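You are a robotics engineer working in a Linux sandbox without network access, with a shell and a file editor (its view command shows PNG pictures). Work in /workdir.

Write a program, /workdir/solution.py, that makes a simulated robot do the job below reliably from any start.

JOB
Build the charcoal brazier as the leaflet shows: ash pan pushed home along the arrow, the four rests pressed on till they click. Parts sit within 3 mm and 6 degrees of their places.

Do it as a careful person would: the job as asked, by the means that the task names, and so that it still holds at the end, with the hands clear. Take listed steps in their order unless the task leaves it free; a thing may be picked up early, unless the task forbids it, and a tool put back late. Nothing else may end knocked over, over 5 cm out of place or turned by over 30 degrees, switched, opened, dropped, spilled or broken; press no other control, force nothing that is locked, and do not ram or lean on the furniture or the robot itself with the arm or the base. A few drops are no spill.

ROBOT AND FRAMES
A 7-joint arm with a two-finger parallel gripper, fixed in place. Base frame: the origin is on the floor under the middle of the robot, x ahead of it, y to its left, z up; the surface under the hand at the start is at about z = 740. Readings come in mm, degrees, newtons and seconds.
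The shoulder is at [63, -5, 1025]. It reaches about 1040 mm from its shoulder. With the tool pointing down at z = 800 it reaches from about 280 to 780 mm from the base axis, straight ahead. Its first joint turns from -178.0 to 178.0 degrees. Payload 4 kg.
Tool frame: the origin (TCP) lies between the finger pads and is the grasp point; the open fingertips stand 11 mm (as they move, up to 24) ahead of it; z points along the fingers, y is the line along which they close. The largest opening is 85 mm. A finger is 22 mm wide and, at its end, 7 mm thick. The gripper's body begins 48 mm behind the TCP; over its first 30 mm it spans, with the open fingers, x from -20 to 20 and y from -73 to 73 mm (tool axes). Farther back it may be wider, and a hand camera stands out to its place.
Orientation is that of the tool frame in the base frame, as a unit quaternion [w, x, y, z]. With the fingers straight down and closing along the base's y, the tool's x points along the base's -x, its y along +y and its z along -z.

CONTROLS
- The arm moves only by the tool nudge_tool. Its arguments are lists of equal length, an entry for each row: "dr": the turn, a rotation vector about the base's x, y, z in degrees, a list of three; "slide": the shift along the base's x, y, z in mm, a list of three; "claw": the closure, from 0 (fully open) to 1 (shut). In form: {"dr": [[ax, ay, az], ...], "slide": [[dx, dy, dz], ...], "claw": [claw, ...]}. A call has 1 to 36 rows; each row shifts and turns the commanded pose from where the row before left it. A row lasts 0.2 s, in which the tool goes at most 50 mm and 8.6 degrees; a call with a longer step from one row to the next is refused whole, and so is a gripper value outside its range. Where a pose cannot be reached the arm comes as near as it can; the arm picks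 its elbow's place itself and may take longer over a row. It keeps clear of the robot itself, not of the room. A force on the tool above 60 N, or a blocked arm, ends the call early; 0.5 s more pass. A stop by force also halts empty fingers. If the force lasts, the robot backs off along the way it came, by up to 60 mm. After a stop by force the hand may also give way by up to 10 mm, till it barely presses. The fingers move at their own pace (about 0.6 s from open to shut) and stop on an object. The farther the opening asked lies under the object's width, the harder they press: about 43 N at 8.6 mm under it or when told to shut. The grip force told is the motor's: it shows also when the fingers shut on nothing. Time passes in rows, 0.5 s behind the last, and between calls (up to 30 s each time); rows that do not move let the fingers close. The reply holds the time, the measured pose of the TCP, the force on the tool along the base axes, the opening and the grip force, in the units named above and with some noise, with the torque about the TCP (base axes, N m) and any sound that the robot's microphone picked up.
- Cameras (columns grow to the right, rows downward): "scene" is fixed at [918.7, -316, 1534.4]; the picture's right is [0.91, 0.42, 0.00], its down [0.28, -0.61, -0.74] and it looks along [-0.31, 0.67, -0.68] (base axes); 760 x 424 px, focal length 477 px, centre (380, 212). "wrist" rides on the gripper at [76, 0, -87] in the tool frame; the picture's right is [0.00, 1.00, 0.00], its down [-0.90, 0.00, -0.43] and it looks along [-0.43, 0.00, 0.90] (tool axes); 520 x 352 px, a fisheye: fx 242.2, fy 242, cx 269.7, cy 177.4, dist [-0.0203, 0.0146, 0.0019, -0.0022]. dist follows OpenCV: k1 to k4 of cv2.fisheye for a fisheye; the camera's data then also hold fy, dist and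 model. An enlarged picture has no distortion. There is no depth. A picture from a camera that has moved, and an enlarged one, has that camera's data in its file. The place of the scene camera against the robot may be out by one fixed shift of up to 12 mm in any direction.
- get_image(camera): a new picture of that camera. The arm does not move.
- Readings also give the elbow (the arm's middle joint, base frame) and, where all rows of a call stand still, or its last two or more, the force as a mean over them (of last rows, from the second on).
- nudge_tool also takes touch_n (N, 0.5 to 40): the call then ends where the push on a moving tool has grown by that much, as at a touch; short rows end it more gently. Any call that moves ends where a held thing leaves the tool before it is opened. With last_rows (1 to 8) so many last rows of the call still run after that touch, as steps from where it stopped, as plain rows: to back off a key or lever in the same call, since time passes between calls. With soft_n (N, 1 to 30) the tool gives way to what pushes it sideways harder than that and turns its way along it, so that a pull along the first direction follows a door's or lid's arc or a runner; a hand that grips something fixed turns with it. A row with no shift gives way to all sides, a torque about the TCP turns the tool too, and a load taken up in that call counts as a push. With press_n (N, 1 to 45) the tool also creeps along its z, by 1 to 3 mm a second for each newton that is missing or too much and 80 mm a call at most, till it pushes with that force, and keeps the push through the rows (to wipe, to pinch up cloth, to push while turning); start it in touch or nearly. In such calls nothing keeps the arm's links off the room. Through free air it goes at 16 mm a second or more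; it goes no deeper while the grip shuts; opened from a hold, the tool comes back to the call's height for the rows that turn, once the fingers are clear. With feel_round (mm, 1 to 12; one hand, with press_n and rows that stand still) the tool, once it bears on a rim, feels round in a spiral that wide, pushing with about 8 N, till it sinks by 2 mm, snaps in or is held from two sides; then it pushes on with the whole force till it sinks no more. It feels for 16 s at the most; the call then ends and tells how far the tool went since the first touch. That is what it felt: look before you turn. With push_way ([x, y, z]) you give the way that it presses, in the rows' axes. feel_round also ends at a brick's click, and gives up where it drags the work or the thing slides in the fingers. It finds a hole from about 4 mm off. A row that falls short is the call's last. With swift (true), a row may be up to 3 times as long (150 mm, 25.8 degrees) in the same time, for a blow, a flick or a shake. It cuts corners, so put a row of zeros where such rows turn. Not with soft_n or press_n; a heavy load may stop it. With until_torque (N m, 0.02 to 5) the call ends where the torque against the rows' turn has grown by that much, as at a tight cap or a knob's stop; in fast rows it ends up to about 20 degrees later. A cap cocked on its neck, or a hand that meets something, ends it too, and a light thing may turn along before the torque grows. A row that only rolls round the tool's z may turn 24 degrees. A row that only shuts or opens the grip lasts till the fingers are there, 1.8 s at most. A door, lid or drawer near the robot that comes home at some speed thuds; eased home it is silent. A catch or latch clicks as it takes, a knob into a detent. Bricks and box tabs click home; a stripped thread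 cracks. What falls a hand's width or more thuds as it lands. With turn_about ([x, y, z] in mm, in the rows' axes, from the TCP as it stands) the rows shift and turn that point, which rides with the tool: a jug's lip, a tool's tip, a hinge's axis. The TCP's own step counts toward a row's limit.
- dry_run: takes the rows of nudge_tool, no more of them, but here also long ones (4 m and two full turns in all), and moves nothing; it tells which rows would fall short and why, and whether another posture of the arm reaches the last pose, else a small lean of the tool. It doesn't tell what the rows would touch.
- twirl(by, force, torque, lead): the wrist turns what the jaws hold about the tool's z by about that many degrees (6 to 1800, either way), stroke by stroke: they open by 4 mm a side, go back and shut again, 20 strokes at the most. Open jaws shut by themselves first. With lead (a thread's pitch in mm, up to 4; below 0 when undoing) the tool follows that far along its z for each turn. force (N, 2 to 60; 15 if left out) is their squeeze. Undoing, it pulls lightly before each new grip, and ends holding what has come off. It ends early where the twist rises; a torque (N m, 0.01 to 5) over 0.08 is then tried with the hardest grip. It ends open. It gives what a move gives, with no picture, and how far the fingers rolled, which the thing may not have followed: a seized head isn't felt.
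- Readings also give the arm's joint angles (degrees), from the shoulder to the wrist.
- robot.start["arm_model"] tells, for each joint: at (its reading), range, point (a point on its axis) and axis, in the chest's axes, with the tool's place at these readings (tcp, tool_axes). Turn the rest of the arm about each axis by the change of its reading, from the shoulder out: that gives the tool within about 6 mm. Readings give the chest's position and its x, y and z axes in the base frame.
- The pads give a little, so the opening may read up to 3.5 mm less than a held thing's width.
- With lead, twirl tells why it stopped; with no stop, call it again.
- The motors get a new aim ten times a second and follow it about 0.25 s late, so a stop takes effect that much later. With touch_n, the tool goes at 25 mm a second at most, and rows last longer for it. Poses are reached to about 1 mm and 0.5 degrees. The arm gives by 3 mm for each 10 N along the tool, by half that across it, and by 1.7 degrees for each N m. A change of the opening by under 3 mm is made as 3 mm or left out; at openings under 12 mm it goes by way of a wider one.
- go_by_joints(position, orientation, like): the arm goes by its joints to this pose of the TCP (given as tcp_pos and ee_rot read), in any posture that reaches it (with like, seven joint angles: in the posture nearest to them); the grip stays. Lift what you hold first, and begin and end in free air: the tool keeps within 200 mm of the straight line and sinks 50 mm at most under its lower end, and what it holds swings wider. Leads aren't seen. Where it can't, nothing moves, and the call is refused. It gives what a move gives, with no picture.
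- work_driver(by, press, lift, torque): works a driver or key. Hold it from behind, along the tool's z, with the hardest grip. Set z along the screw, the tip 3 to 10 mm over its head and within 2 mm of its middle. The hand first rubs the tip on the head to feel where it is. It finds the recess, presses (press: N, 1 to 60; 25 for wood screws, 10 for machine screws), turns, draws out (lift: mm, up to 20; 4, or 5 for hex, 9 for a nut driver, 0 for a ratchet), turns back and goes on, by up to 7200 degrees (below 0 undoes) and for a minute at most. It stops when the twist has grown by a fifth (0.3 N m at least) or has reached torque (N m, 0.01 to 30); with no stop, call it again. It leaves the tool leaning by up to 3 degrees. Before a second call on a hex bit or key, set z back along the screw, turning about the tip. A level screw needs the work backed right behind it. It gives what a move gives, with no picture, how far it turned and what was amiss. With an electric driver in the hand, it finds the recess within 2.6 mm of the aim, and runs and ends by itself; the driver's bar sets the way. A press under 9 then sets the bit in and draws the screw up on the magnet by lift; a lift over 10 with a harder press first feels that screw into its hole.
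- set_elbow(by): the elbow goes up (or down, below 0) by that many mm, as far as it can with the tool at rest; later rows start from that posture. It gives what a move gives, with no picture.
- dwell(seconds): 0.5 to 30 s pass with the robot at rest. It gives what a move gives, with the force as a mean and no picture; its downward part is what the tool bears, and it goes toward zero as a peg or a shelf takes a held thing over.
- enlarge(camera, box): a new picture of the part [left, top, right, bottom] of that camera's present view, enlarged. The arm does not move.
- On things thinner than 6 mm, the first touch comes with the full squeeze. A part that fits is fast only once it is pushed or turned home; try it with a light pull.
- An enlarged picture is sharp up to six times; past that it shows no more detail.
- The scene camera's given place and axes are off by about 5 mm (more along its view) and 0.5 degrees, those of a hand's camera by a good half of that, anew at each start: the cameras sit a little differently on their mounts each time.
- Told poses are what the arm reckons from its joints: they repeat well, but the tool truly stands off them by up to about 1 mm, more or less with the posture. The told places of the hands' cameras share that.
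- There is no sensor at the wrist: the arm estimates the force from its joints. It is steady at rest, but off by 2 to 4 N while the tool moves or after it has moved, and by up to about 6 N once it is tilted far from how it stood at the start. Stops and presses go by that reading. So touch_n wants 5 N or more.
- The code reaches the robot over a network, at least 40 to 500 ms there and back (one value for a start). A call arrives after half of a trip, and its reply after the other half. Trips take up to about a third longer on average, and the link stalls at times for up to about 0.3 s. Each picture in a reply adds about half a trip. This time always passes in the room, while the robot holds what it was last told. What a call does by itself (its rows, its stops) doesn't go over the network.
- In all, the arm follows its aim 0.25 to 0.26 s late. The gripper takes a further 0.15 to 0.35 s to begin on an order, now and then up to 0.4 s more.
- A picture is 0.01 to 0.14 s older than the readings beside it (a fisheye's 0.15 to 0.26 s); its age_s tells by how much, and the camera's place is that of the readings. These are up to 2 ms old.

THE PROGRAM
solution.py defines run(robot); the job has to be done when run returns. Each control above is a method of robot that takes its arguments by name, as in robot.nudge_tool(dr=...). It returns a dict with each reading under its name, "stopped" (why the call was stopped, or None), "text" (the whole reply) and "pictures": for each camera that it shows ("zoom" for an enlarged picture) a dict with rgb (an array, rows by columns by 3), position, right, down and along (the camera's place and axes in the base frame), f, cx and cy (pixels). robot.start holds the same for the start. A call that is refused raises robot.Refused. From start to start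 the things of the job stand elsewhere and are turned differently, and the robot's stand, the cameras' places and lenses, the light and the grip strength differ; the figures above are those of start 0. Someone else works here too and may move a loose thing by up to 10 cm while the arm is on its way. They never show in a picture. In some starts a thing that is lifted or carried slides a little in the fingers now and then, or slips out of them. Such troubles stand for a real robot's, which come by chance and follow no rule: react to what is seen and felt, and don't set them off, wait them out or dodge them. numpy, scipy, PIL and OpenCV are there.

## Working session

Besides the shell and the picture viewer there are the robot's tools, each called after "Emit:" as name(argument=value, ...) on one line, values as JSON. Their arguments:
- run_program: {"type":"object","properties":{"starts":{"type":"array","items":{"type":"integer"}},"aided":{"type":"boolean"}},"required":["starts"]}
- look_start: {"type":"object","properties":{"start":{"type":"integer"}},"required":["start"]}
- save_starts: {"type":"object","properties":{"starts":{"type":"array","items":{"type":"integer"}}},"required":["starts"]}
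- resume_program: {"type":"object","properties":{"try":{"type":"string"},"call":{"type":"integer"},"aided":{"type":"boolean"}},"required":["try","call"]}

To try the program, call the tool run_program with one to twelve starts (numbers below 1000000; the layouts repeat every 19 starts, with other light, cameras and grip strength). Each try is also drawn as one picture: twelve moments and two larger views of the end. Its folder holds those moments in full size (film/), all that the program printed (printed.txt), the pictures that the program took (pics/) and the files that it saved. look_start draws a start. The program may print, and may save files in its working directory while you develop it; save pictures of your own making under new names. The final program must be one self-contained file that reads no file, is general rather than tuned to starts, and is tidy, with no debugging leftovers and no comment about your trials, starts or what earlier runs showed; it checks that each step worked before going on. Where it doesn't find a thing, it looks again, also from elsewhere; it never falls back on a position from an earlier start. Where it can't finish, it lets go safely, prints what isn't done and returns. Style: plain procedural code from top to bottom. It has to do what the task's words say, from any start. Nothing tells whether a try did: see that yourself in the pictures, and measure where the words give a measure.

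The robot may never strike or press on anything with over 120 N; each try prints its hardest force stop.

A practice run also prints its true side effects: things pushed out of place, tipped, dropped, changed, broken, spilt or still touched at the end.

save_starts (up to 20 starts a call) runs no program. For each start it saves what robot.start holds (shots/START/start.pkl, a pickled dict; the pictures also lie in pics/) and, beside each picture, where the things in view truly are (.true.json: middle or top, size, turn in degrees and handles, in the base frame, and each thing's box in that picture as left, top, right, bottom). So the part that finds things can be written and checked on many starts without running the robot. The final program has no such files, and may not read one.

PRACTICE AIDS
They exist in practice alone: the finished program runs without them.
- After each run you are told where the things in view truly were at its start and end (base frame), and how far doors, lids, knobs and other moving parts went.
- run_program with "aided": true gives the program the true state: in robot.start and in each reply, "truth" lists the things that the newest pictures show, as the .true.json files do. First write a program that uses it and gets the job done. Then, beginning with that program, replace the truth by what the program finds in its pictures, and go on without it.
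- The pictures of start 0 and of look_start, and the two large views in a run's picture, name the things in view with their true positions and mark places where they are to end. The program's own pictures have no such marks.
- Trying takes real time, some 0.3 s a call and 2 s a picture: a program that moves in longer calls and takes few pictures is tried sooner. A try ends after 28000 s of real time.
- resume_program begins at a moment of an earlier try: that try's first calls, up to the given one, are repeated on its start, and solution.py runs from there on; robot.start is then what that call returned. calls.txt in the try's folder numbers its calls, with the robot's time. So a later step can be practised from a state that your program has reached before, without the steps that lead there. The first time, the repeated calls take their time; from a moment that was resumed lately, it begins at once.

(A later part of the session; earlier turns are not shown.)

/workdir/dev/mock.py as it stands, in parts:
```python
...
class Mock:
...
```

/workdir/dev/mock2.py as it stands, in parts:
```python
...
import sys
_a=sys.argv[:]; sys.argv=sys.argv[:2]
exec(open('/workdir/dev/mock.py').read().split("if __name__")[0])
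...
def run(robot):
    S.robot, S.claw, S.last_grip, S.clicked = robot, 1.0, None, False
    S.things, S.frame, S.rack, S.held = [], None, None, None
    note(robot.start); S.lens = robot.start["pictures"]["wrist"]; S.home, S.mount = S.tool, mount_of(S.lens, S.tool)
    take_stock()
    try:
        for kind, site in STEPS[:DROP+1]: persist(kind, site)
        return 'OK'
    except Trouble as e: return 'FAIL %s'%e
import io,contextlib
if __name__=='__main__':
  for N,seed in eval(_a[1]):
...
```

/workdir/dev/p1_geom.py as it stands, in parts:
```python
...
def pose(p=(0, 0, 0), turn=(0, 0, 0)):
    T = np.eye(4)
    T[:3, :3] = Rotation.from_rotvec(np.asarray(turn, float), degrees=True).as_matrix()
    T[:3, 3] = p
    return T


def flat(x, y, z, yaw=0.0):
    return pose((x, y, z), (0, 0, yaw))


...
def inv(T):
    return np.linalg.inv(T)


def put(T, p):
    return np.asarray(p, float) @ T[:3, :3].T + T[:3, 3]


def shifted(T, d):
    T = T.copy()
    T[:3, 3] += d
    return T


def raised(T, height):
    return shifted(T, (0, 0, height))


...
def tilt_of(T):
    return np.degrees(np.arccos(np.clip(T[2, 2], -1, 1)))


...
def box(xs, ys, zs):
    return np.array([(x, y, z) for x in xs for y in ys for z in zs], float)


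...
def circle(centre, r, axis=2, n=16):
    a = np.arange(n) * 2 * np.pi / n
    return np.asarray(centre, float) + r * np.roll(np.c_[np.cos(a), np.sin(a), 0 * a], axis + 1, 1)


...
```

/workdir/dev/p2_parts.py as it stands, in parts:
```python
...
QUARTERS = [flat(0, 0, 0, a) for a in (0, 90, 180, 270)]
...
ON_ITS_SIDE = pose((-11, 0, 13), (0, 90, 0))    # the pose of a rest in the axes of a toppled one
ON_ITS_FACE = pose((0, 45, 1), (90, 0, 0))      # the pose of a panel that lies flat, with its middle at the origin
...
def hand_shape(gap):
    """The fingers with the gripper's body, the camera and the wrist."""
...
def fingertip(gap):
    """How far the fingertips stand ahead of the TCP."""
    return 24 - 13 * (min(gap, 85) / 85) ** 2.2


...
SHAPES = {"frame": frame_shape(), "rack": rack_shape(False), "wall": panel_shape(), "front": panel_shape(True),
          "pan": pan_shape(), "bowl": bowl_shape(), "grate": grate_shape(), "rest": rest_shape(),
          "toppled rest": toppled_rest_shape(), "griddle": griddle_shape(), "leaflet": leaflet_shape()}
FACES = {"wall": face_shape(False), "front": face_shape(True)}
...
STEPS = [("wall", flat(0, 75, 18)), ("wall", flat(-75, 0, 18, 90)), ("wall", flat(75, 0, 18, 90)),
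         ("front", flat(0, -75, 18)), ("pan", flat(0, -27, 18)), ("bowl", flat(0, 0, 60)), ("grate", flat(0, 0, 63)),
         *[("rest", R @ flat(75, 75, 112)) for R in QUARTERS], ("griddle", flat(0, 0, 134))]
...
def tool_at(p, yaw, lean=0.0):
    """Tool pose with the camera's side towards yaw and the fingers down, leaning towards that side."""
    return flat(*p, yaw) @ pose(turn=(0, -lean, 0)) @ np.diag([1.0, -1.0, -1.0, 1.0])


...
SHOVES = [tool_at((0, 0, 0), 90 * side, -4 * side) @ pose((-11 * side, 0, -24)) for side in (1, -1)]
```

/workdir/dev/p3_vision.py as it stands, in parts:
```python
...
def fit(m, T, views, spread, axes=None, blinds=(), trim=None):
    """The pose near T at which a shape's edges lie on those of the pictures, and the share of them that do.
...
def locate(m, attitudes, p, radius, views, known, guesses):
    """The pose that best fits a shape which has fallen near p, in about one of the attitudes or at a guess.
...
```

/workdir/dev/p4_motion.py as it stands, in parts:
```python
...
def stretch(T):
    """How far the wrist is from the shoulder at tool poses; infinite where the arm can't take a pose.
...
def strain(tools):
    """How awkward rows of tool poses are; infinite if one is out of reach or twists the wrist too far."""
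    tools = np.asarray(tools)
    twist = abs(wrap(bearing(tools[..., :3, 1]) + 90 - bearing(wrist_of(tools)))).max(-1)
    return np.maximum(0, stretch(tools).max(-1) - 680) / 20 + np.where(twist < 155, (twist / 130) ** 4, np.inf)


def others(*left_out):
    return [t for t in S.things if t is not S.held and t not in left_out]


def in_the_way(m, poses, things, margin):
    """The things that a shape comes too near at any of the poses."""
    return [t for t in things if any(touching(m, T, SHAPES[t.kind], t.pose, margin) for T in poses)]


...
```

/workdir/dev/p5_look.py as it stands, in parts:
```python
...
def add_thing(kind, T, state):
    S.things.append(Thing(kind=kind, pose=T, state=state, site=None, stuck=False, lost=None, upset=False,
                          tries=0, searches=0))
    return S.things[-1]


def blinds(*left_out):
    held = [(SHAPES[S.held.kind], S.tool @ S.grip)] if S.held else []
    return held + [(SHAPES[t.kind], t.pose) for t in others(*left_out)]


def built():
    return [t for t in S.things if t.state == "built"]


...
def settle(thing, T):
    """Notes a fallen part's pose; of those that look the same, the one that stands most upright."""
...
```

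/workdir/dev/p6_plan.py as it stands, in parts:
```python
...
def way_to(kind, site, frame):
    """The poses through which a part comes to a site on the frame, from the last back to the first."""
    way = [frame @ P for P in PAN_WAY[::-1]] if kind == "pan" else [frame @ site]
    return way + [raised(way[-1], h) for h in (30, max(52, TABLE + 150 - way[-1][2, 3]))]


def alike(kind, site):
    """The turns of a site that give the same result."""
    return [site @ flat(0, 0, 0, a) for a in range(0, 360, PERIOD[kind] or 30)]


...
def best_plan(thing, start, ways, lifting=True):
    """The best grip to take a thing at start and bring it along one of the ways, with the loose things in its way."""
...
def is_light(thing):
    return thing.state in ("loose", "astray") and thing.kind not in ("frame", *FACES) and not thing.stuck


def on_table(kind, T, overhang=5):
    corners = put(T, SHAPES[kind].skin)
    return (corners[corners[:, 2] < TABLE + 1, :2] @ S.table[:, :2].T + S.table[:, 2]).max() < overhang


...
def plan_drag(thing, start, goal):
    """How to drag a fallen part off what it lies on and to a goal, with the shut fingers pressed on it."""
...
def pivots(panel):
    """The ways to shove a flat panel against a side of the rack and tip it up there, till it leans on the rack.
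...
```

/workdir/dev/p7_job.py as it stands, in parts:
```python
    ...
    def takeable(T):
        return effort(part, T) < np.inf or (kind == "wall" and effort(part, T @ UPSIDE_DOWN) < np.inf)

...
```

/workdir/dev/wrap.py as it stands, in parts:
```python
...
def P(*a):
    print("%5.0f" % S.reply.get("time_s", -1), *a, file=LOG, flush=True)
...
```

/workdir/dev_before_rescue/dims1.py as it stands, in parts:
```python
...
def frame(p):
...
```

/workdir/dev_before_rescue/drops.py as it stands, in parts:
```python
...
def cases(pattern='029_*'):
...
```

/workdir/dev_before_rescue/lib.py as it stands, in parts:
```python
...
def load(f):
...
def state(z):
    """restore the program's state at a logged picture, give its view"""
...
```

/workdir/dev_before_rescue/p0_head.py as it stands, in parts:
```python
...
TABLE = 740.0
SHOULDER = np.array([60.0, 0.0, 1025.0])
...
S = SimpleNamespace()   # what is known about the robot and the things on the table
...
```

```bash
cd /workdir && export OMP_NUM_THREADS=1 && sed -i 's/for kind, site in STEPS\[:DROP+1\]/for kind, site in STEPS[:4]/' dev/mock2.py && cat > dev/mock3.py <<'E'
import sys
exec(open('/workdir/dev/mock2.py').read().split("if __name__=='__main__'")[0].replace("_a=sys.argv[:]","_a=sys.argv[:]"))
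from collections import Counter
class Stop(Exception): pass
def topdraw(extra=(),name='/tmp/top.png'):
    im=np.full((700,800,3),255,np.uint8)
    f=lambda P:np.c_[400-(P[:,1]-200)*.6,650-P[:,0]*.6].astype(np.int32)
    for t in S.things:
        for h in SHAPES[t.kind].hulls: cv2.polylines(im,[cv2.convexHull(f(put(t.pose,h)))],True,(0,0,255) if t.state=='astray' else (0,0,0))
    for m,T,c in extra:
        for h in m.hulls: cv2.polylines(im,[cv2.convexHull(f(put(T,h)))],True,c)
    cv2.circle(im,tuple(f(SHOULDER[None])[0]),6,(255,0,0))
    g=box(range(0,1100,10),range(-500,900,10),(0,)); ins=abs((g[:,:2]@S.table[:,:2].T+S.table[:,2]).max(1))<5
    for q in f(g[ins]): cv2.circle(im,tuple(q),1,(0,160,0))
    return im
def plan_stand(panel,takeable):
    m, near = SHAPES[panel.kind], others(panel, S.rack); C=Counter(); ex=[]
    for plan, shove in product(pivots(panel), SHOVES):
        tools = [T @ shove for T in [raised(plan.shoves[0], 50), *plan.shoves, *plan.arch[::-4]]]
        if strain(tools)==np.inf: C['strain %s'%('twist' if stretch(np.array(tools)).max()<np.inf else 'reach')]+=1; ex.append((m,plan.poses[0],(200,200,200))); continue
        if not all(on_table(panel.kind, T, 25) for T in plan.poses[:6]): C['table']+=1; ex.append((m,plan.poses[0],(200,255,200))); continue
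        a=[t.kind for t in in_the_way(hand_shape(0), tools, near, 2) if not is_light(t)]; b=[t.kind for t in in_the_way(m, plan.poses, near, 3) if not is_light(t)]
        if a or b: C['hand %s panel %s'%(a,b)]+=1; ex.append((m,plan.poses[0],(255,200,200))); continue
        if not takeable(plan.poses[-1]): C['take']+=1; ex.append((m,plan.poses[0],(255,0,255))); continue
        d=plan_drag(panel,panel.pose,plan.poses[0]); C['ok drag %s'%bool(d)]+=1; ex.append((m,plan.poses[0],(0,200,0) if d else (0,200,255)))
    print(N,dict(C)); IM.append(topdraw(ex)); raise Stop
IM=[]
for N,seed in eval(_a[1]):
    rng=np.random.default_rng(seed*100+N); DROP=int(rng.integers(4)); S.dropped=False
    S.pics=0; S.step='-'; S.log=[]; S.target=None; S.pending=0; R=Mock(N)
    try:
        run(R)
    except Stop: pass
while len(IM)%3: IM.append(IM[0]*0)
cv2.imwrite('/tmp/top.png',cv2.resize(np.vstack([np.hstack(IM[i:i+3]) for i in range(0,len(IM),3)]),None,fx=.75,fy=.75,interpolation=cv2.INTER_AREA))
E
python dev/mock3.py "[(n,0) for n in (2,8,3,5,7,12)]" | grep -v Trying
```

```text
2 {'table': 10, 'take': 2, 'strain twist': 7, 'ok drag False': 3}
8 {'strain reach': 8, "hand ['frame'] panel ['frame', 'front']": 2, "hand [] panel ['front']": 2, 'table': 6, 'strain twist': 4, 'ok drag False': 6}
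3 {'table': 10, 'strain reach': 8, 'ok drag False': 4}
5 {'table': 11, 'strain twist': 1, "hand [] panel ['front']": 4, 'strain reach': 8, 'ok drag False': 4}
7 {"hand ['frame', 'wall', 'wall', 'wall'] panel ['frame', 'wall']": 1, "hand ['frame', 'wall', 'wall'] panel ['frame', 'wall']": 2, "hand ['frame', 'wall', 'wall', 'wall'] panel ['frame', 'wall', 'wall']": 2, "hand ['frame', 'wall', 'wall'] panel ['frame', 'wall', 'wall']": 2, "hand ['frame', 'wall'] panel ['frame', 'wall']": 1, 'strain twist': 3, 'ok drag False': 3, 'table': 8}
12 {'table': 6, "hand ['wall'] panel ['frame', 'wall', 'wall']": 2, "hand ['frame', 'wall'] panel ['frame', 'wall', 'wall']": 3, "hand ['frame', 'wall', 'wall'] panel ['frame', 'wall', 'wall']": 1, "hand ['wall'] panel ['frame', 'front']": 2, 'ok drag False': 6, 'strain reach': 8}
```

View /tmp/top.png

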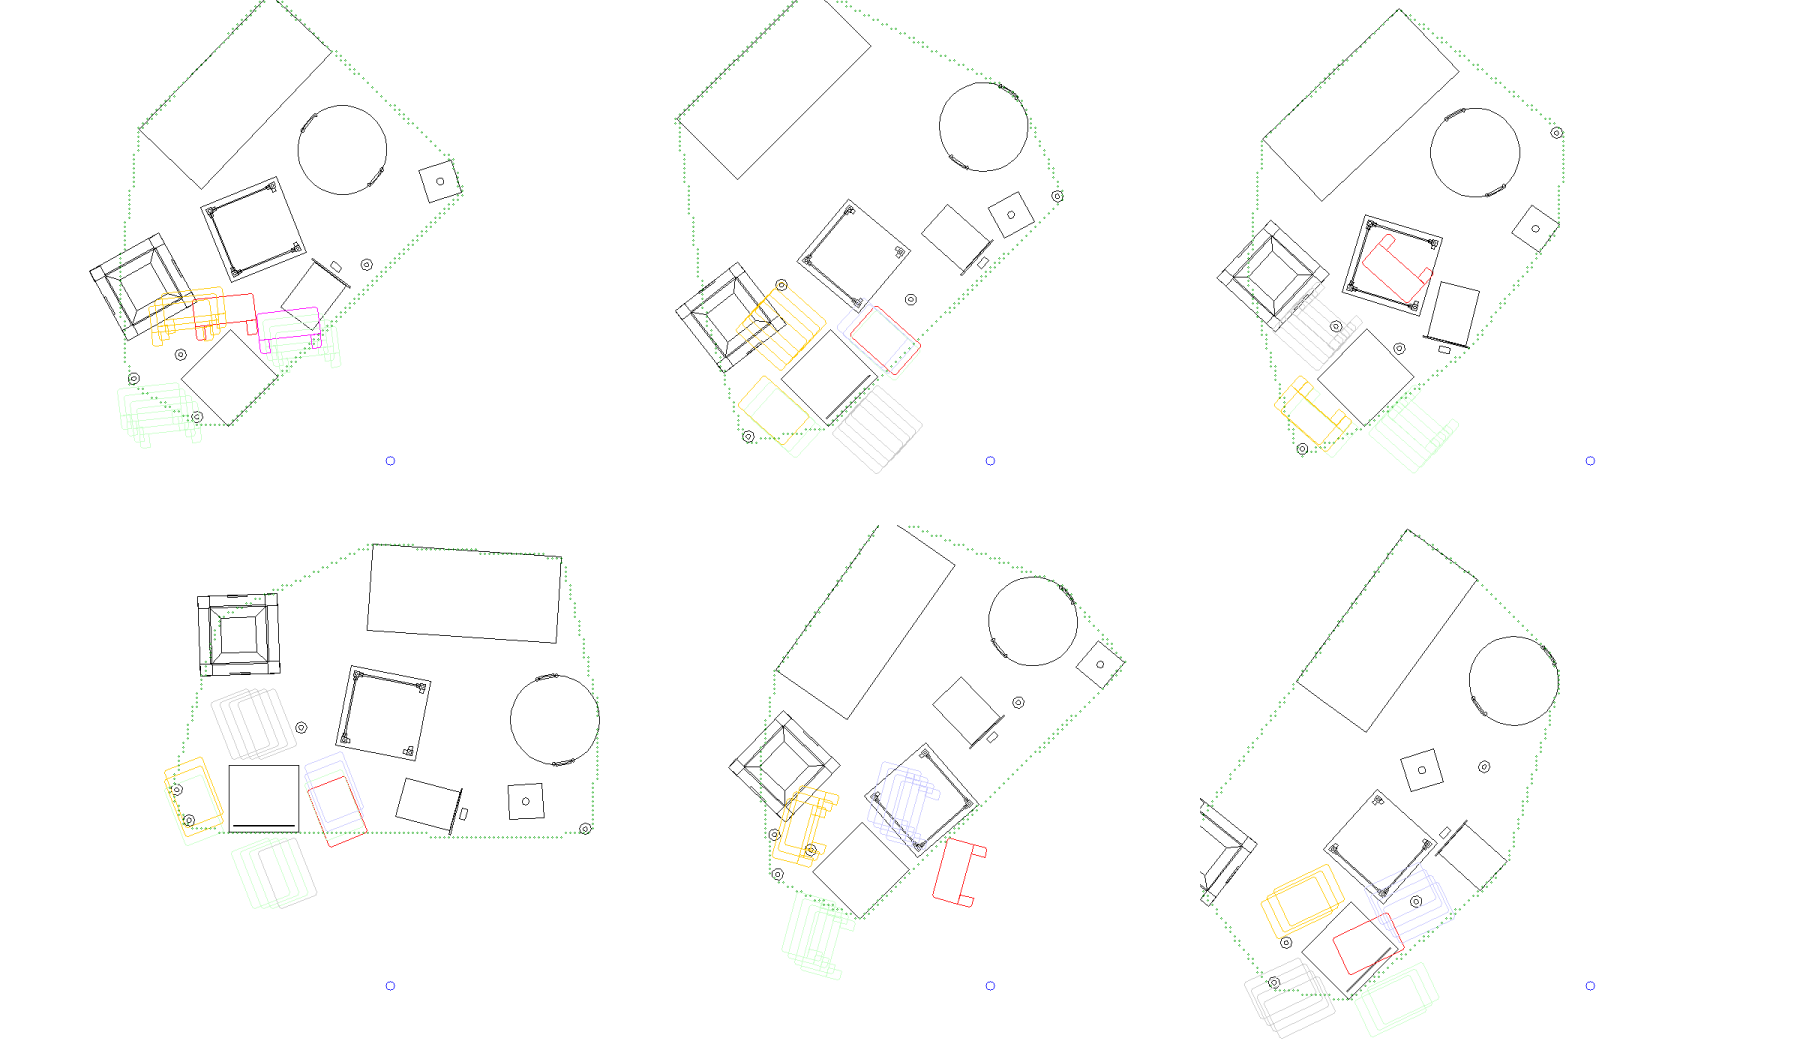

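```bash
cd /workdir && export OMP_NUM_THREADS=1 && cat dev/drops.py; cat dev/t_loc.py | head -40; cat dev/exp5.py; cat dev/exp7.py
```

```text
exec(open('/workdir/dev/lib.py').read())
import os
def cases(pattern='029_*'):
    for d in sorted(glob.glob('/workdir/runs/'+pattern)):
        if not os.path.exists(d+'/drops.pkl'): continue
        run=os.path.basename(d); Z=shots(run)
        for kind,T,first in pickle.load(open(d+'/drops.pkl','rb')):
            before=[a for z in Z[:first] for a in z['truth'] if a['name'].endswith(kind)]
            ts=[a for z in Z[first:first+3] for a in z['truth'] if a['name'].endswith(kind)]
            last=[a for z in Z[max(0,first-12):first] for a in z['truth'] if a['name'].endswith(kind)]
            known=[t for t in Z[first]['things'] if t[0]==kind]
            new=[a for a in ts if not any(np.linalg.norm(put(t[2],(SHAPES[kind].low+SHAPES[kind].high)/2)-a['centre'])<6 for t in known)]
            fresh=[a for a in new if not any(np.linalg.norm(np.subtract(a['centre'],b['centre']))<3 for b in before)]
            a=min(fresh or new,key=lambda a:np.linalg.norm((a['centre']-T[:3,3])[:2])) if new else None
            yield run,kind,T,Z[first:first+3],a
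if __name__=='__main__' and sys.argv[0].endswith('drops.py'):
    ims=[]
    for i,(run,kind,T,Z,a) in enumerate(cases()):
        v=state(Z[0])
        if a: print(i,run[-2:],kind,'off %.0f'%np.linalg.norm((a['centre']-T[:3,3])[:2]),'z',a['centre'][2]-740,'tilt',a.get('tilt'),'| fall %.0f'%(T[2,3]-740),end=' ;  ')
        else: print(i,run[-2:],kind,'unseen',end=' ;  ')
        if i%2: print()
        if a and kind in('wall','front'):
            im,_=crop(v.rgb,v,a['centre'],130,200); cv2.putText(im,str(i),(3,16),0,.6,(0,0,255),2); ims.append(im[...,::-1])
    ims+=[ims[0]*0]*(-len(ims)%7); cv2.imwrite('/tmp/m.png',np.vstack([np.hstack(ims[k:k+7]) for k in range(0,len(ims),7)]))
import sys
exec(open('/workdir/dev/drops.py').read().split("if __name__")[0])
part,n=int(sys.argv[1]),int(sys.argv[2]); only=[int(a) for a in sys.argv[3:]]
extra={}; runs=[]
for i,(run,kind,T,Z,a) in enumerate(cases()):
    if run not in runs: runs.append(run)
    if runs.index(run)%n!=part or (only and i not in only): continue
    V=[state(z) for z in Z]; t=time.time()
    m=FACES.get(kind) or SHAPES[kind]
    att={'wall':[np.eye(4),pose(turn=(90,0,0))],'front':[np.eye(4),pose(turn=(90,0,0))],'rest':[np.eye(4),pose(turn=(90,0,0))]}.get(kind,[np.eye(4)])
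    known=blinds()+extra.get(run,[])
    P,sc=locate(m,att,T[:3,3],V,known); sh=fit(m,P,V,(1,1,1,1,1,1),blinds=known)[1]
    e=np.linalg.norm(put(P,(m.low+m.high)/2)-a['centre']) if a else -1
    print('%2d %-7s score %.2f share %.2f err %5.1f tilt %3.0f/%s %.0fs %s'%(i,kind,sc,sh,e,tilt_of(P),a and a.get('tilt'),time.time()-t,'' if 0<=e<5 else 'BAD'),flush=True)
    if 0<=e<8: extra.setdefault(run,[]).append((m,P))
    pickle.dump((P,sc),open('/tmp/loc%d.pkl'%i,'wb'))
def wall_truth(near):
    look_from_above(np.array([*near[:2], TABLE]), 150, 330)
    a = min((a for a in TRUTH['t'] if a['name'].endswith('wall')), key=lambda a: np.linalg.norm(np.subtract(a['centre'][:2], near[:2])))
    print('wall', a['centre'], a['yaw'], a.get('tilt'))
    return a
def experiment(robot):
    global VERBOSE
    restore(robot, '023_start51', 8)
    w = max((t for t in S.things if t.kind == 'wall'), key=lambda t: t.pose[0, 3])
    grip = min((g for g in GRIPS['wall'] if g.lean == 0), key=lambda g: strain([w.pose @ g.pose]))
    print(grasp(w, grip))
    G = flat(535, 285, TABLE, yaw_of(w.pose) + 10)
    s = np.sign(G[0, 1])
    G = G @ pose(turn=(25 * s, 0, 0))
    travel(raised(G @ inv(S.grip), 30)); feel(raised(G @ inv(S.grip), 0.5)); S.held = None; jaws(60); move([raised(S.tool, 60)])
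    S.things.remove(w)
    a = wall_truth((490, 285))
    side = max((S.rack.pose @ flat(0, 0, 0, k) @ flat(0, 74.3, 0) for k in (0, 180)), key=lambda P: P[0, 3])
    def drag(a, d, turn, yaw, gap, force, speed=30):
        jaws(gap)
        T = tool_at((*a['centre'][:2], TABLE + 2 + fingertip(gap)), yaw)
        travel(raised(T, 20)); feel(raised(T, -5), 8); press(force)
        U = shifted(pose(turn=(0, 0, turn)) @ S.tool, 0); U[:3, 3] = S.tool[:3, 3] + (*d, 0)
        follow([U], speed, press_n=force, push_way=[0, 0, -1]); print('drag', d, turn, 'yaw', yaw, 'gap', gap, 'F', force, S.reply['contact_force'], S.gap)
        up = raised(S.tool, 40); follow([up]) and move([up])
        b = wall_truth(np.add(a['centre'][:2], d)); print('   got', np.subtract(b['centre'], a['centre']), wrap(b['yaw'] - a['yaw'], 180)); return b
    a = drag(a, (0, 80), 0, 90, 50, 12)
    a = drag(a, (0, -60), 0, 90, 50, 25)
    a = drag(a, (0, 60), 0, 90, 0, 12)
    a = drag(a, (0, 0), 40, 70, 70, 12)
    a = drag(a, (0, -60), 0, 90, 50, 12, 10)
    a = drag(a, (0, 0), wrap(yaw_of(side) - a['yaw'], 180) * 1.2, 110, 70, 20)
    goal = put(side, (0, 55, 0))
    a = drag(a, goal[:2] - a['centre'][:2], wrap(yaw_of(side) - a['yaw'], 180), 90, 50, 20)
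    # pivot
    jaws(30)
    hand = min((tool_at((0, 0, 0), y) for y in (0, 180)), key=lambda H: strain([side @ flat(0, 80, 60) @ H]))
    def at(y, z, lean):
        return side @ pose((0, y, z), (-lean, 0, 0)) @ pose((0, -15, fingertip(30))) @ hand
    y0 = put(inv(side), a['centre'])[1] + 54; travel(at(y0, 25, 6)); feel(at(y0, -4, 6), 6); note(robot.dwell(seconds=0.5))
    def where(): return (inv(side) @ S.tool @ inv(hand) @ pose((0, 15, -fingertip(30))))[:3, 3]
    print('down', where(), S.reply['contact_force'])
    feel(S.tool @ inv(at(y0, 0, 6)) @ at(85, 0, 6), 10); note(robot.dwell(seconds=0.5))
    print('pushed', where(), S.reply['contact_force'])
    D = S.tool @ inv(at(90, 0, 6))
    follow([D @ at(88.5 * heading(t)[0], 88.5 * heading(t)[1], 6) for t in range(3, 96, 3)] + [D @ at(-7, 88, 6)], 30); note(robot.dwell(seconds=0.5))
    print('arc', where(), S.reply['contact_force'])
    up = raised(S.tool, 12); follow([up], 15) and move([up], 15); move([raised(S.tool, 30)])
    note(robot.dwell(seconds=3)); picture(circle(put(side, (0, 0, 80)), 90))
    print([(a['centre'], a.get('tilt')) for a in TRUTH['t'] if a['name'].endswith('wall') and a['centre'][0] > 380], S.tool[:3, 3])
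def experiment(robot):
    S.robot, S.claw, S.last_grip, S.clicked = robot, 1.0, None, False
    S.things, S.frame, S.rack, S.held = [], None, None, None
    note(robot.start); S.lens = robot.start["pictures"]["wrist"]; S.home, S.mount = S.tool, mount_of(S.lens, S.tool)
    take_stock()
    odd = int(S.frame.pose[0, 3]) % 2
    if odd: plan = [(i, i >= SAB.rng.integers(0, 2)) for i in (0, 1, 2, 3, 4)] + [(5, True)]
    else: plan = [(0, False), (1, True), (5, False)] + [(i, True) for i in (6, 7, 8, 9, 10, 11)]
    drops = []
    for i, drop in plan:
        kind, site = STEPS[i]; SAB.want = lambda k: drop
        for _ in range(8):
            try:
                if install(kind, site): break
            except Trouble as e:
                t = next((t for t in S.things if t.lost or (t.state == 'racked' and 'left the f' in str(e) and t is S.was)), None)
                if t and drop:
                    T = S.tool @ S.grip; p = np.array([*T[:2, 3], TABLE]); S.things.remove(t); rise()
                    a0 = bearing(p - SHOULDER); first = len(SHOTS)
                    for a in (60, 180, 300): look_from_above(p, 230, 380, None, 130 * heading(a0 + a))
                    drops.append((kind, T, first)); pickle.dump(drops, open('drops.pkl', 'wb'))
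                    break
                try: recover()
                except Trouble: break
_gr = grasp
def grasp(t, g): S.was = t; return _gr(t, g)
```

```bash
cd /workdir && export OMP_NUM_THREADS=1 && python dev/drops.py
```

```text
0 57 wall off 109 z 10.0 tilt 90 | fall 147 ;  1 57 grate off 1 z 80.0 tilt 0 | fall 136 ;  
2 57 rest off 48 z 13.0 tilt 90 | fall 149 ;  3 57 rest off 35 z 13.0 tilt 90 | fall 150 ;  
4 57 rest off 2 z 15.0 tilt 0 | fall 135 ;  5 57 griddle off 8 z 20.0 tilt 0 | fall 161 ;  
6 58 wall off 2 z 63.0 tilt 0 | fall 147 ;  7 58 wall off 64 z 22.0 tilt 62 | fall 146 ;  
8 58 wall off 1 z 63.0 tilt 0 | fall 146 ;  9 58 front off 42 z 63.0 tilt 4 | fall 146 ;  
10 58 pan off 65 z 33.0 tilt 13 | fall 146 ;  11 59 grate off 6 z 16.0 tilt 0 | fall 150 ;  
12 59 rest off 4 z 15.0 tilt 0 | fall 160 ;  13 59 rest off 62 z 15.0 tilt 0 | fall 159 ;  
14 59 rest off 0 z 15.0 tilt 0 | fall 135 ;  15 60 wall off 20 z 1.0 tilt 90 | fall 146 ;  
16 60 grate off 4 z 16.0 tilt 0 | fall 151 ;  17 60 rest off 185 z 31.0 tilt 90 | fall 150 ;  
18 60 rest off 15 z 127.0 tilt 0 | fall 142 ;  19 60 rest off 404 z -727.0 tilt 90 | fall 160 ;  
20 60 griddle off 1 z 20.0 tilt 0 | fall 153 ;  21 62 wall off 52 z 12.0 tilt 79 | fall 146 ;  
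22 62 wall off 1 z 53.0 tilt 3 | fall 138 ;  23 62 front off 19 z 63.0 tilt 4 | fall 146 ;  
24 62 pan off 1 z 17.0 tilt 0 | fall 147 ;  25 62 bowl off 59 z 35.0 tilt 0 | fall 148 ;  
26 63 wall off 53 z 29.0 tilt 94 | fall 145 ;  27 63 wall off 45 z 18.0 tilt 74 | fall 146 ;  
28 63 wall off 60 z 4.0 tilt 89 | fall 147 ;  29 63 front off 18 z 53.0 tilt 5 | fall 146 ;  
30 63 pan off 2 z 17.0 tilt 0 | fall 147 ;  31 64 wall off 62 z 69.0 tilt 26 | fall 147 ;  
32 64 wall off 7 z 53.0 tilt 5 | fall 148 ;  33 64 pan off 19 z 44.0 tilt 7 | fall 144 ;  
34 64 bowl off 51 z 99.0 tilt 37 | fall 145 ;  35 65 wall off 58 z 18.0 tilt 90 | fall 146 ;  
36 65 grate off 5 z 34.0 tilt 0 | fall 146 ;  37 65 rest off 3 z 15.0 tilt 0 | fall 146 ;  
38 65 rest off 93 z 66.0 tilt 0 | fall 145 ;  39 65 griddle off 103 z 20.0 tilt 0 | fall 162 ;  
40 66 wall off 1 z 63.0 tilt 0 | fall 146 ;  41 66 wall off 0 z 63.0 tilt 0 | fall 136 ;  
42 66 front off 18 z 29.0 tilt 90 | fall 146 ;  43 66 pan off 33 z 53.0 tilt 22 | fall 145 ;  
44 66 bowl off 76 z 55.0 tilt 46 | fall 146 ;  45 68 wall off 5 z 53.0 tilt 5 | fall 138 ;  
46 68 wall off 52 z 64.0 tilt 26 | fall 146 ;  47 68 front off 51 z 12.0 tilt 103 | fall 145 ;  
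48 68 pan off 49 z 17.0 tilt 0 | fall 147 ;  
```

View /tmp/m.png

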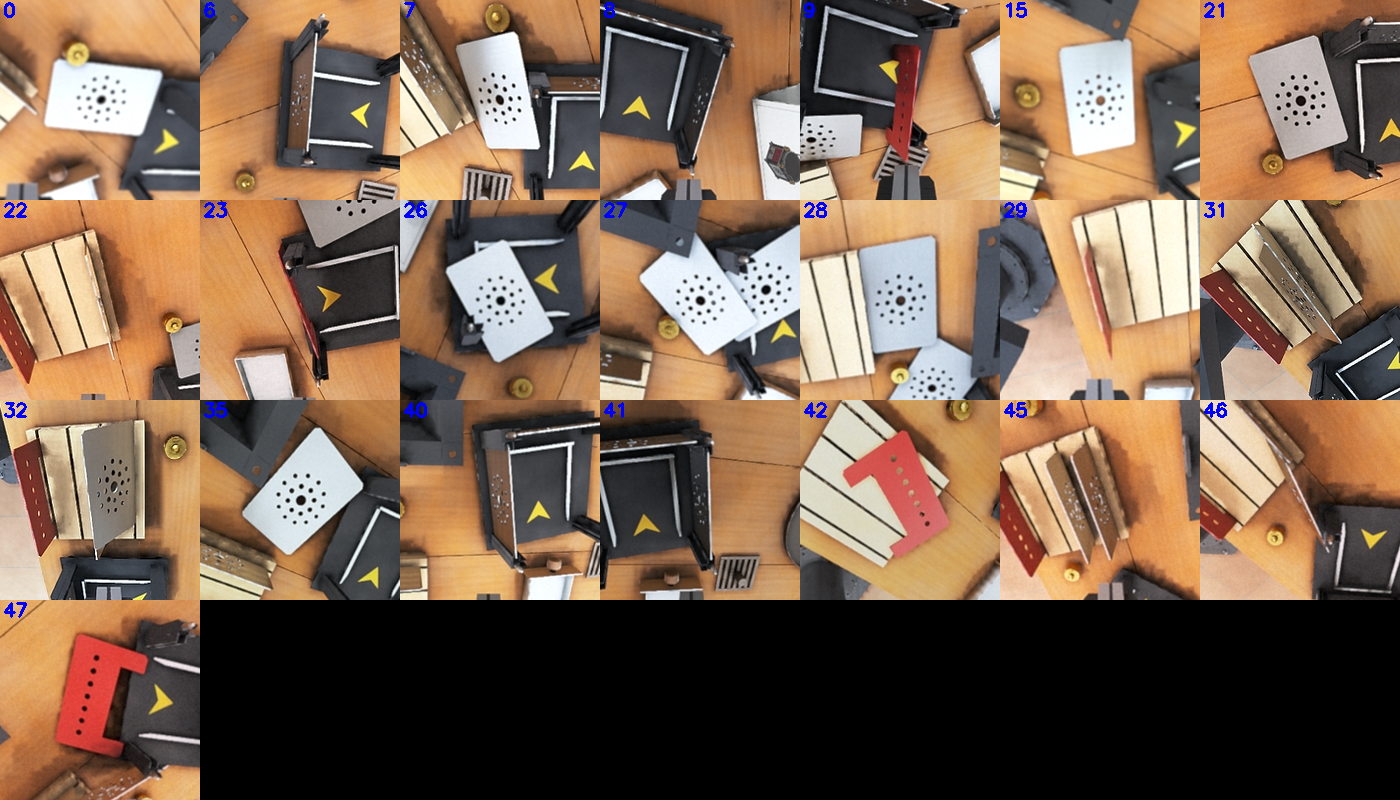

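```bash
cd /workdir && export OMP_NUM_THREADS=1 && cat > dev/t_loc.py <<'E'
import sys
exec(open('/workdir/dev/drops.py').read().split("if __name__")[0])
part,n=int(sys.argv[1]),int(sys.argv[2]); only=[int(a) for a in sys.argv[3:]]
for i,(run,kind,T,Z,a) in enumerate(cases()):
    if i%n!=part or (only and i not in only) or not a: continue
    V=[state(z) for z in Z]; t=time.time()
    m=FACES.get(kind) or SHAPES[kind]
    att=[np.eye(4)] + [ON_ITS_FACE] * (kind in ("rest", *FACES)) + [ON_ITS_SIDE] * (kind in FACES)
    P=locate(m,att,np.array(a['centre']),6,V,blinds(),[T]); sh=fit(m,P,V,(1,1,1,1,1,1),blinds=blinds())[1]
    e=np.linalg.norm(put(P,m.middle)-a['centre'])
    print('%2d %-7s share %.2f err %5.1f tilt %3.0f/%s %.0fs %s'%(i,kind,sh,e,tilt_of(P),a and a.get('tilt'),time.time()-t,'' if 0<=e<5 else 'BAD'),flush=True)
    pickle.dump(P,open('dev/loc/%d.pkl'%i,'wb'))
E
mkdir -p dev/loc; C="0 7 15 21 26 27 28 35 42 47 9 23 31 46 10 33 34 43 44 17 38 36"; (python dev/t_loc.py 0 2 $C > /tmp/a.txt 2>&1 &); python dev/t_loc.py 1 2 $C; sleep 5; cat /tmp/a.txt
```

```text
 7 wall    share 0.88 err   1.4 tilt 117/62 4s 
 9 front   share 0.77 err   1.4 tilt   3/4 4s 
15 wall    share 0.96 err   2.9 tilt  90/90 4s 
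17 rest    share 0.26 err 113.7 tilt 105/90 4s BAD
21 wall    share 0.98 err   3.0 tilt 101/79 4s 
23 front   share 0.65 err   5.0 tilt  10/4 4s BAD
27 wall    share 0.86 err   1.1 tilt 105/74 4s 
31 wall    share 0.94 err   2.2 tilt  26/26 4s 
33 pan     share 0.92 err   1.2 tilt   7/7 4s 
35 wall    share 0.94 err   1.9 tilt  90/90 4s 
43 pan     share 0.87 err   1.9 tilt  21/22 4s 
47 front   share 0.86 err   0.9 tilt 101/103 4s 
 0 wall    share 0.72 err   2.8 tilt  92/90 4s 
10 pan     share 0.87 err   1.7 tilt  13/13 4s 
26 wall    share 0.79 err   3.7 tilt  85/94 4s 
28 wall    share 0.86 err   2.0 tilt  90/89 4s 
34 bowl    share 0.81 err   0.7 tilt  37/37 5s 
36 grate   share 0.96 err   2.6 tilt   0/0 4s 
38 rest    share 0.78 err   1.1 tilt   1/0 4s 
42 front   share 0.89 err   0.6 tilt  89/90 4s 
44 bowl    share 0.77 err   1.4 tilt  46/46 5s 
46 wall    share 0.67 err   0.4 tilt  26/26 4s 
```

```bash
cd /workdir && export OMP_NUM_THREADS=1 && cat > dev/t_scoop.py <<'E'
import sys
exec(open('/workdir/dev/drops.py').read().split("if __name__")[0])
from collections import Counter
def scoops(panel,start,D=12,g=30):
    m, near = SHAPES[panel.kind], others(panel); C=Counter(); ok=[]
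    for edge, x, slope, yaw in product(range(4), (0, 25, -25, 50, -50), (50, 62, 72, 38), (0, 180)):
        wide, deep = (68, 45)[::1 - 2 * (edge % 2)]
        if abs(x)>wide-14: continue
        if panel.kind=='front' and edge==2 and abs(x)<50: continue
        seat = flat(0, -deep, 0) @ inv(QUARTERS[edge]) @ ON_ITS_FACE
        hinge = start @ inv(seat)
        tipped=[hinge@pose(turn=(-a,0,0)) for a in np.linspace(0,slope,6)]
        hold=pose(turn=(90-slope,0,0))@flat(0,g/2,fingertip(g)-D)@tool_at((0,0,0),yaw)
        path=[shifted(hinge,put(T,(x,-2*deep,0))-hinge[:3,3])@hold for T in tipped]
        first=shifted(path[0],-3*hinge[:3,1]); path=[raised(first@flat(0,0,-40),40),first@flat(0,0,-40),first@flat(0,0,-20),first]+path
        if put(first,hand_shape(g).skin)[:,2].min()<TABLE+.5: C['table']+=1; continue
        if strain(path)==np.inf: C['reach']+=1; continue
        met=in_the_way(hand_shape(g),path,near,1.5)
        met2=in_the_way(m,[raised(T@seat,5) for T in tipped[1:]],near,-.5)
        if not all(map(is_light,met+met2)): C['heavy']+=1; continue
        ok.append((edge,x,slope,yaw,[t.kind for t in met+met2]))
    return C,ok
for i,(run,kind,T,Z,a) in enumerate(cases()):
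    if not os.path.exists('dev/loc/%d.pkl'%i): continue
    P=pickle.load(open('dev/loc/%d.pkl'%i,'rb')); v=state(Z[0]); S.held=None
    t=add_thing(kind,P,'astray'); settle(t,P)
    if kind in FACES and tilt_of(t.pose)>55:
        C,ok=scoops(t,t.pose); free=[o[:4] for o in ok if not o[4]]
        print(i,kind,'SCOOP',dict(C),'ok',len(ok),'free',len(free),free[:6] or ok[:3])
    else:
        site=[s for k,s in STEPS if k==kind][0]
        if kind=='wall': site=next(s for k,s in STEPS[:3] if not any(np.linalg.norm(b.site[:3,3]-s[:3,3])<5 for b in built()))
        p=best_plan(t,t.pose,[way_to(kind,s,S.frame.pose) for s in alike(kind,site)])
        print(i,kind,t.state,'tilt %.0f'%tilt_of(t.pose),p and ('lean',p.grip.lean,'cost',p.cost,[b.kind for b in p.blockers]))
E
python dev/t_scoop.py
```

```text
0 wall SCOOP {'table': 80, 'heavy': 12, 'reach': 28} ok 8 free 0 [(0, 25, 50, 0, ['pan', 'rest']), (0, 25, 50, 180, ['pan', 'rest']), (0, 25, 62, 0, ['rest'])]
7 wall SCOOP {'heavy': 46, 'reach': 20, 'table': 56} ok 6 free 6 [(0, -25, 50, 0), (0, -25, 50, 180), (0, 50, 50, 0), (0, 50, 50, 180), (0, -50, 50, 0), (0, -50, 50, 180)]
9 front astray tilt 3 ('lean', 0, 'cost', np.float64(0.021087793539179993), [])
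10 pan astray tilt 13 ('lean', 8, 'cost', np.float64(1.1527132663563169), [])
15 wall SCOOP {'table': 128} ok 0 free 0 []
17 rest astray tilt 15 ('lean', 12, 'cost', np.float64(0.578828366893603), [])
21 wall SCOOP {'heavy': 26, 'reach': 26, 'table': 70} ok 6 free 6 [(3, 0, 50, 0), (3, 0, 50, 180), (3, 0, 62, 0), (3, 0, 62, 180), (3, 0, 72, 0), (3, 0, 72, 180)]
23 front astray tilt 10 ('lean', 0, 'cost', np.float64(0.30194852764614744), [])
26 wall SCOOP {'reach': 80, 'heavy': 46} ok 2 free 2 [(1, -25, 62, 180), (1, -25, 72, 180)]
27 wall SCOOP {'reach': 36, 'heavy': 26, 'table': 64} ok 2 free 0 [(1, -25, 72, 0, ['bowl']), (1, -25, 72, 180, ['bowl'])]
28 wall SCOOP {'table': 128} ok 0 free 0 []
31 wall astray tilt 26 ('lean', 0, 'cost', np.float64(0.4555243813010892), [])
33 pan astray tilt 7 None
34 bowl astray tilt 37 ('lean', 0, 'cost', np.float64(0.0004706202879386442), [])
35 wall SCOOP {'table': 56, 'reach': 26, 'heavy': 16} ok 30 free 0 [(0, 0, 50, 0, ['bowl']), (0, 0, 50, 180, ['bowl']), (0, 0, 62, 0, ['bowl'])]
36 grate astray tilt 0 ('lean', 0, 'cost', np.float64(0.0005783004128745268), [])
38 rest astray tilt 1 ('lean', 0, 'cost', np.float64(0.03893118076526414), [])
42 front SCOOP {'heavy': 60, 'reach': 30} ok 14 free 14 [(0, -50, 50, 0), (0, -50, 50, 180), (0, -50, 62, 0), (0, -50, 62, 180), (0, -50, 38, 0), (3, 0, 50, 0)]
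43 pan astray tilt 21 ('lean', 8, 'cost', np.float64(0.2934455591162916), [])
44 bowl astray tilt 46 None
46 wall astray tilt 26 ('lean', 0, 'cost', np.float64(0.5994945598675467), [])
47 front SCOOP {'table': 74, 'heavy': 13, 'reach': 15} ok 2 free 2 [(1, 25, 72, 0), (1, 25, 72, 180)]
```

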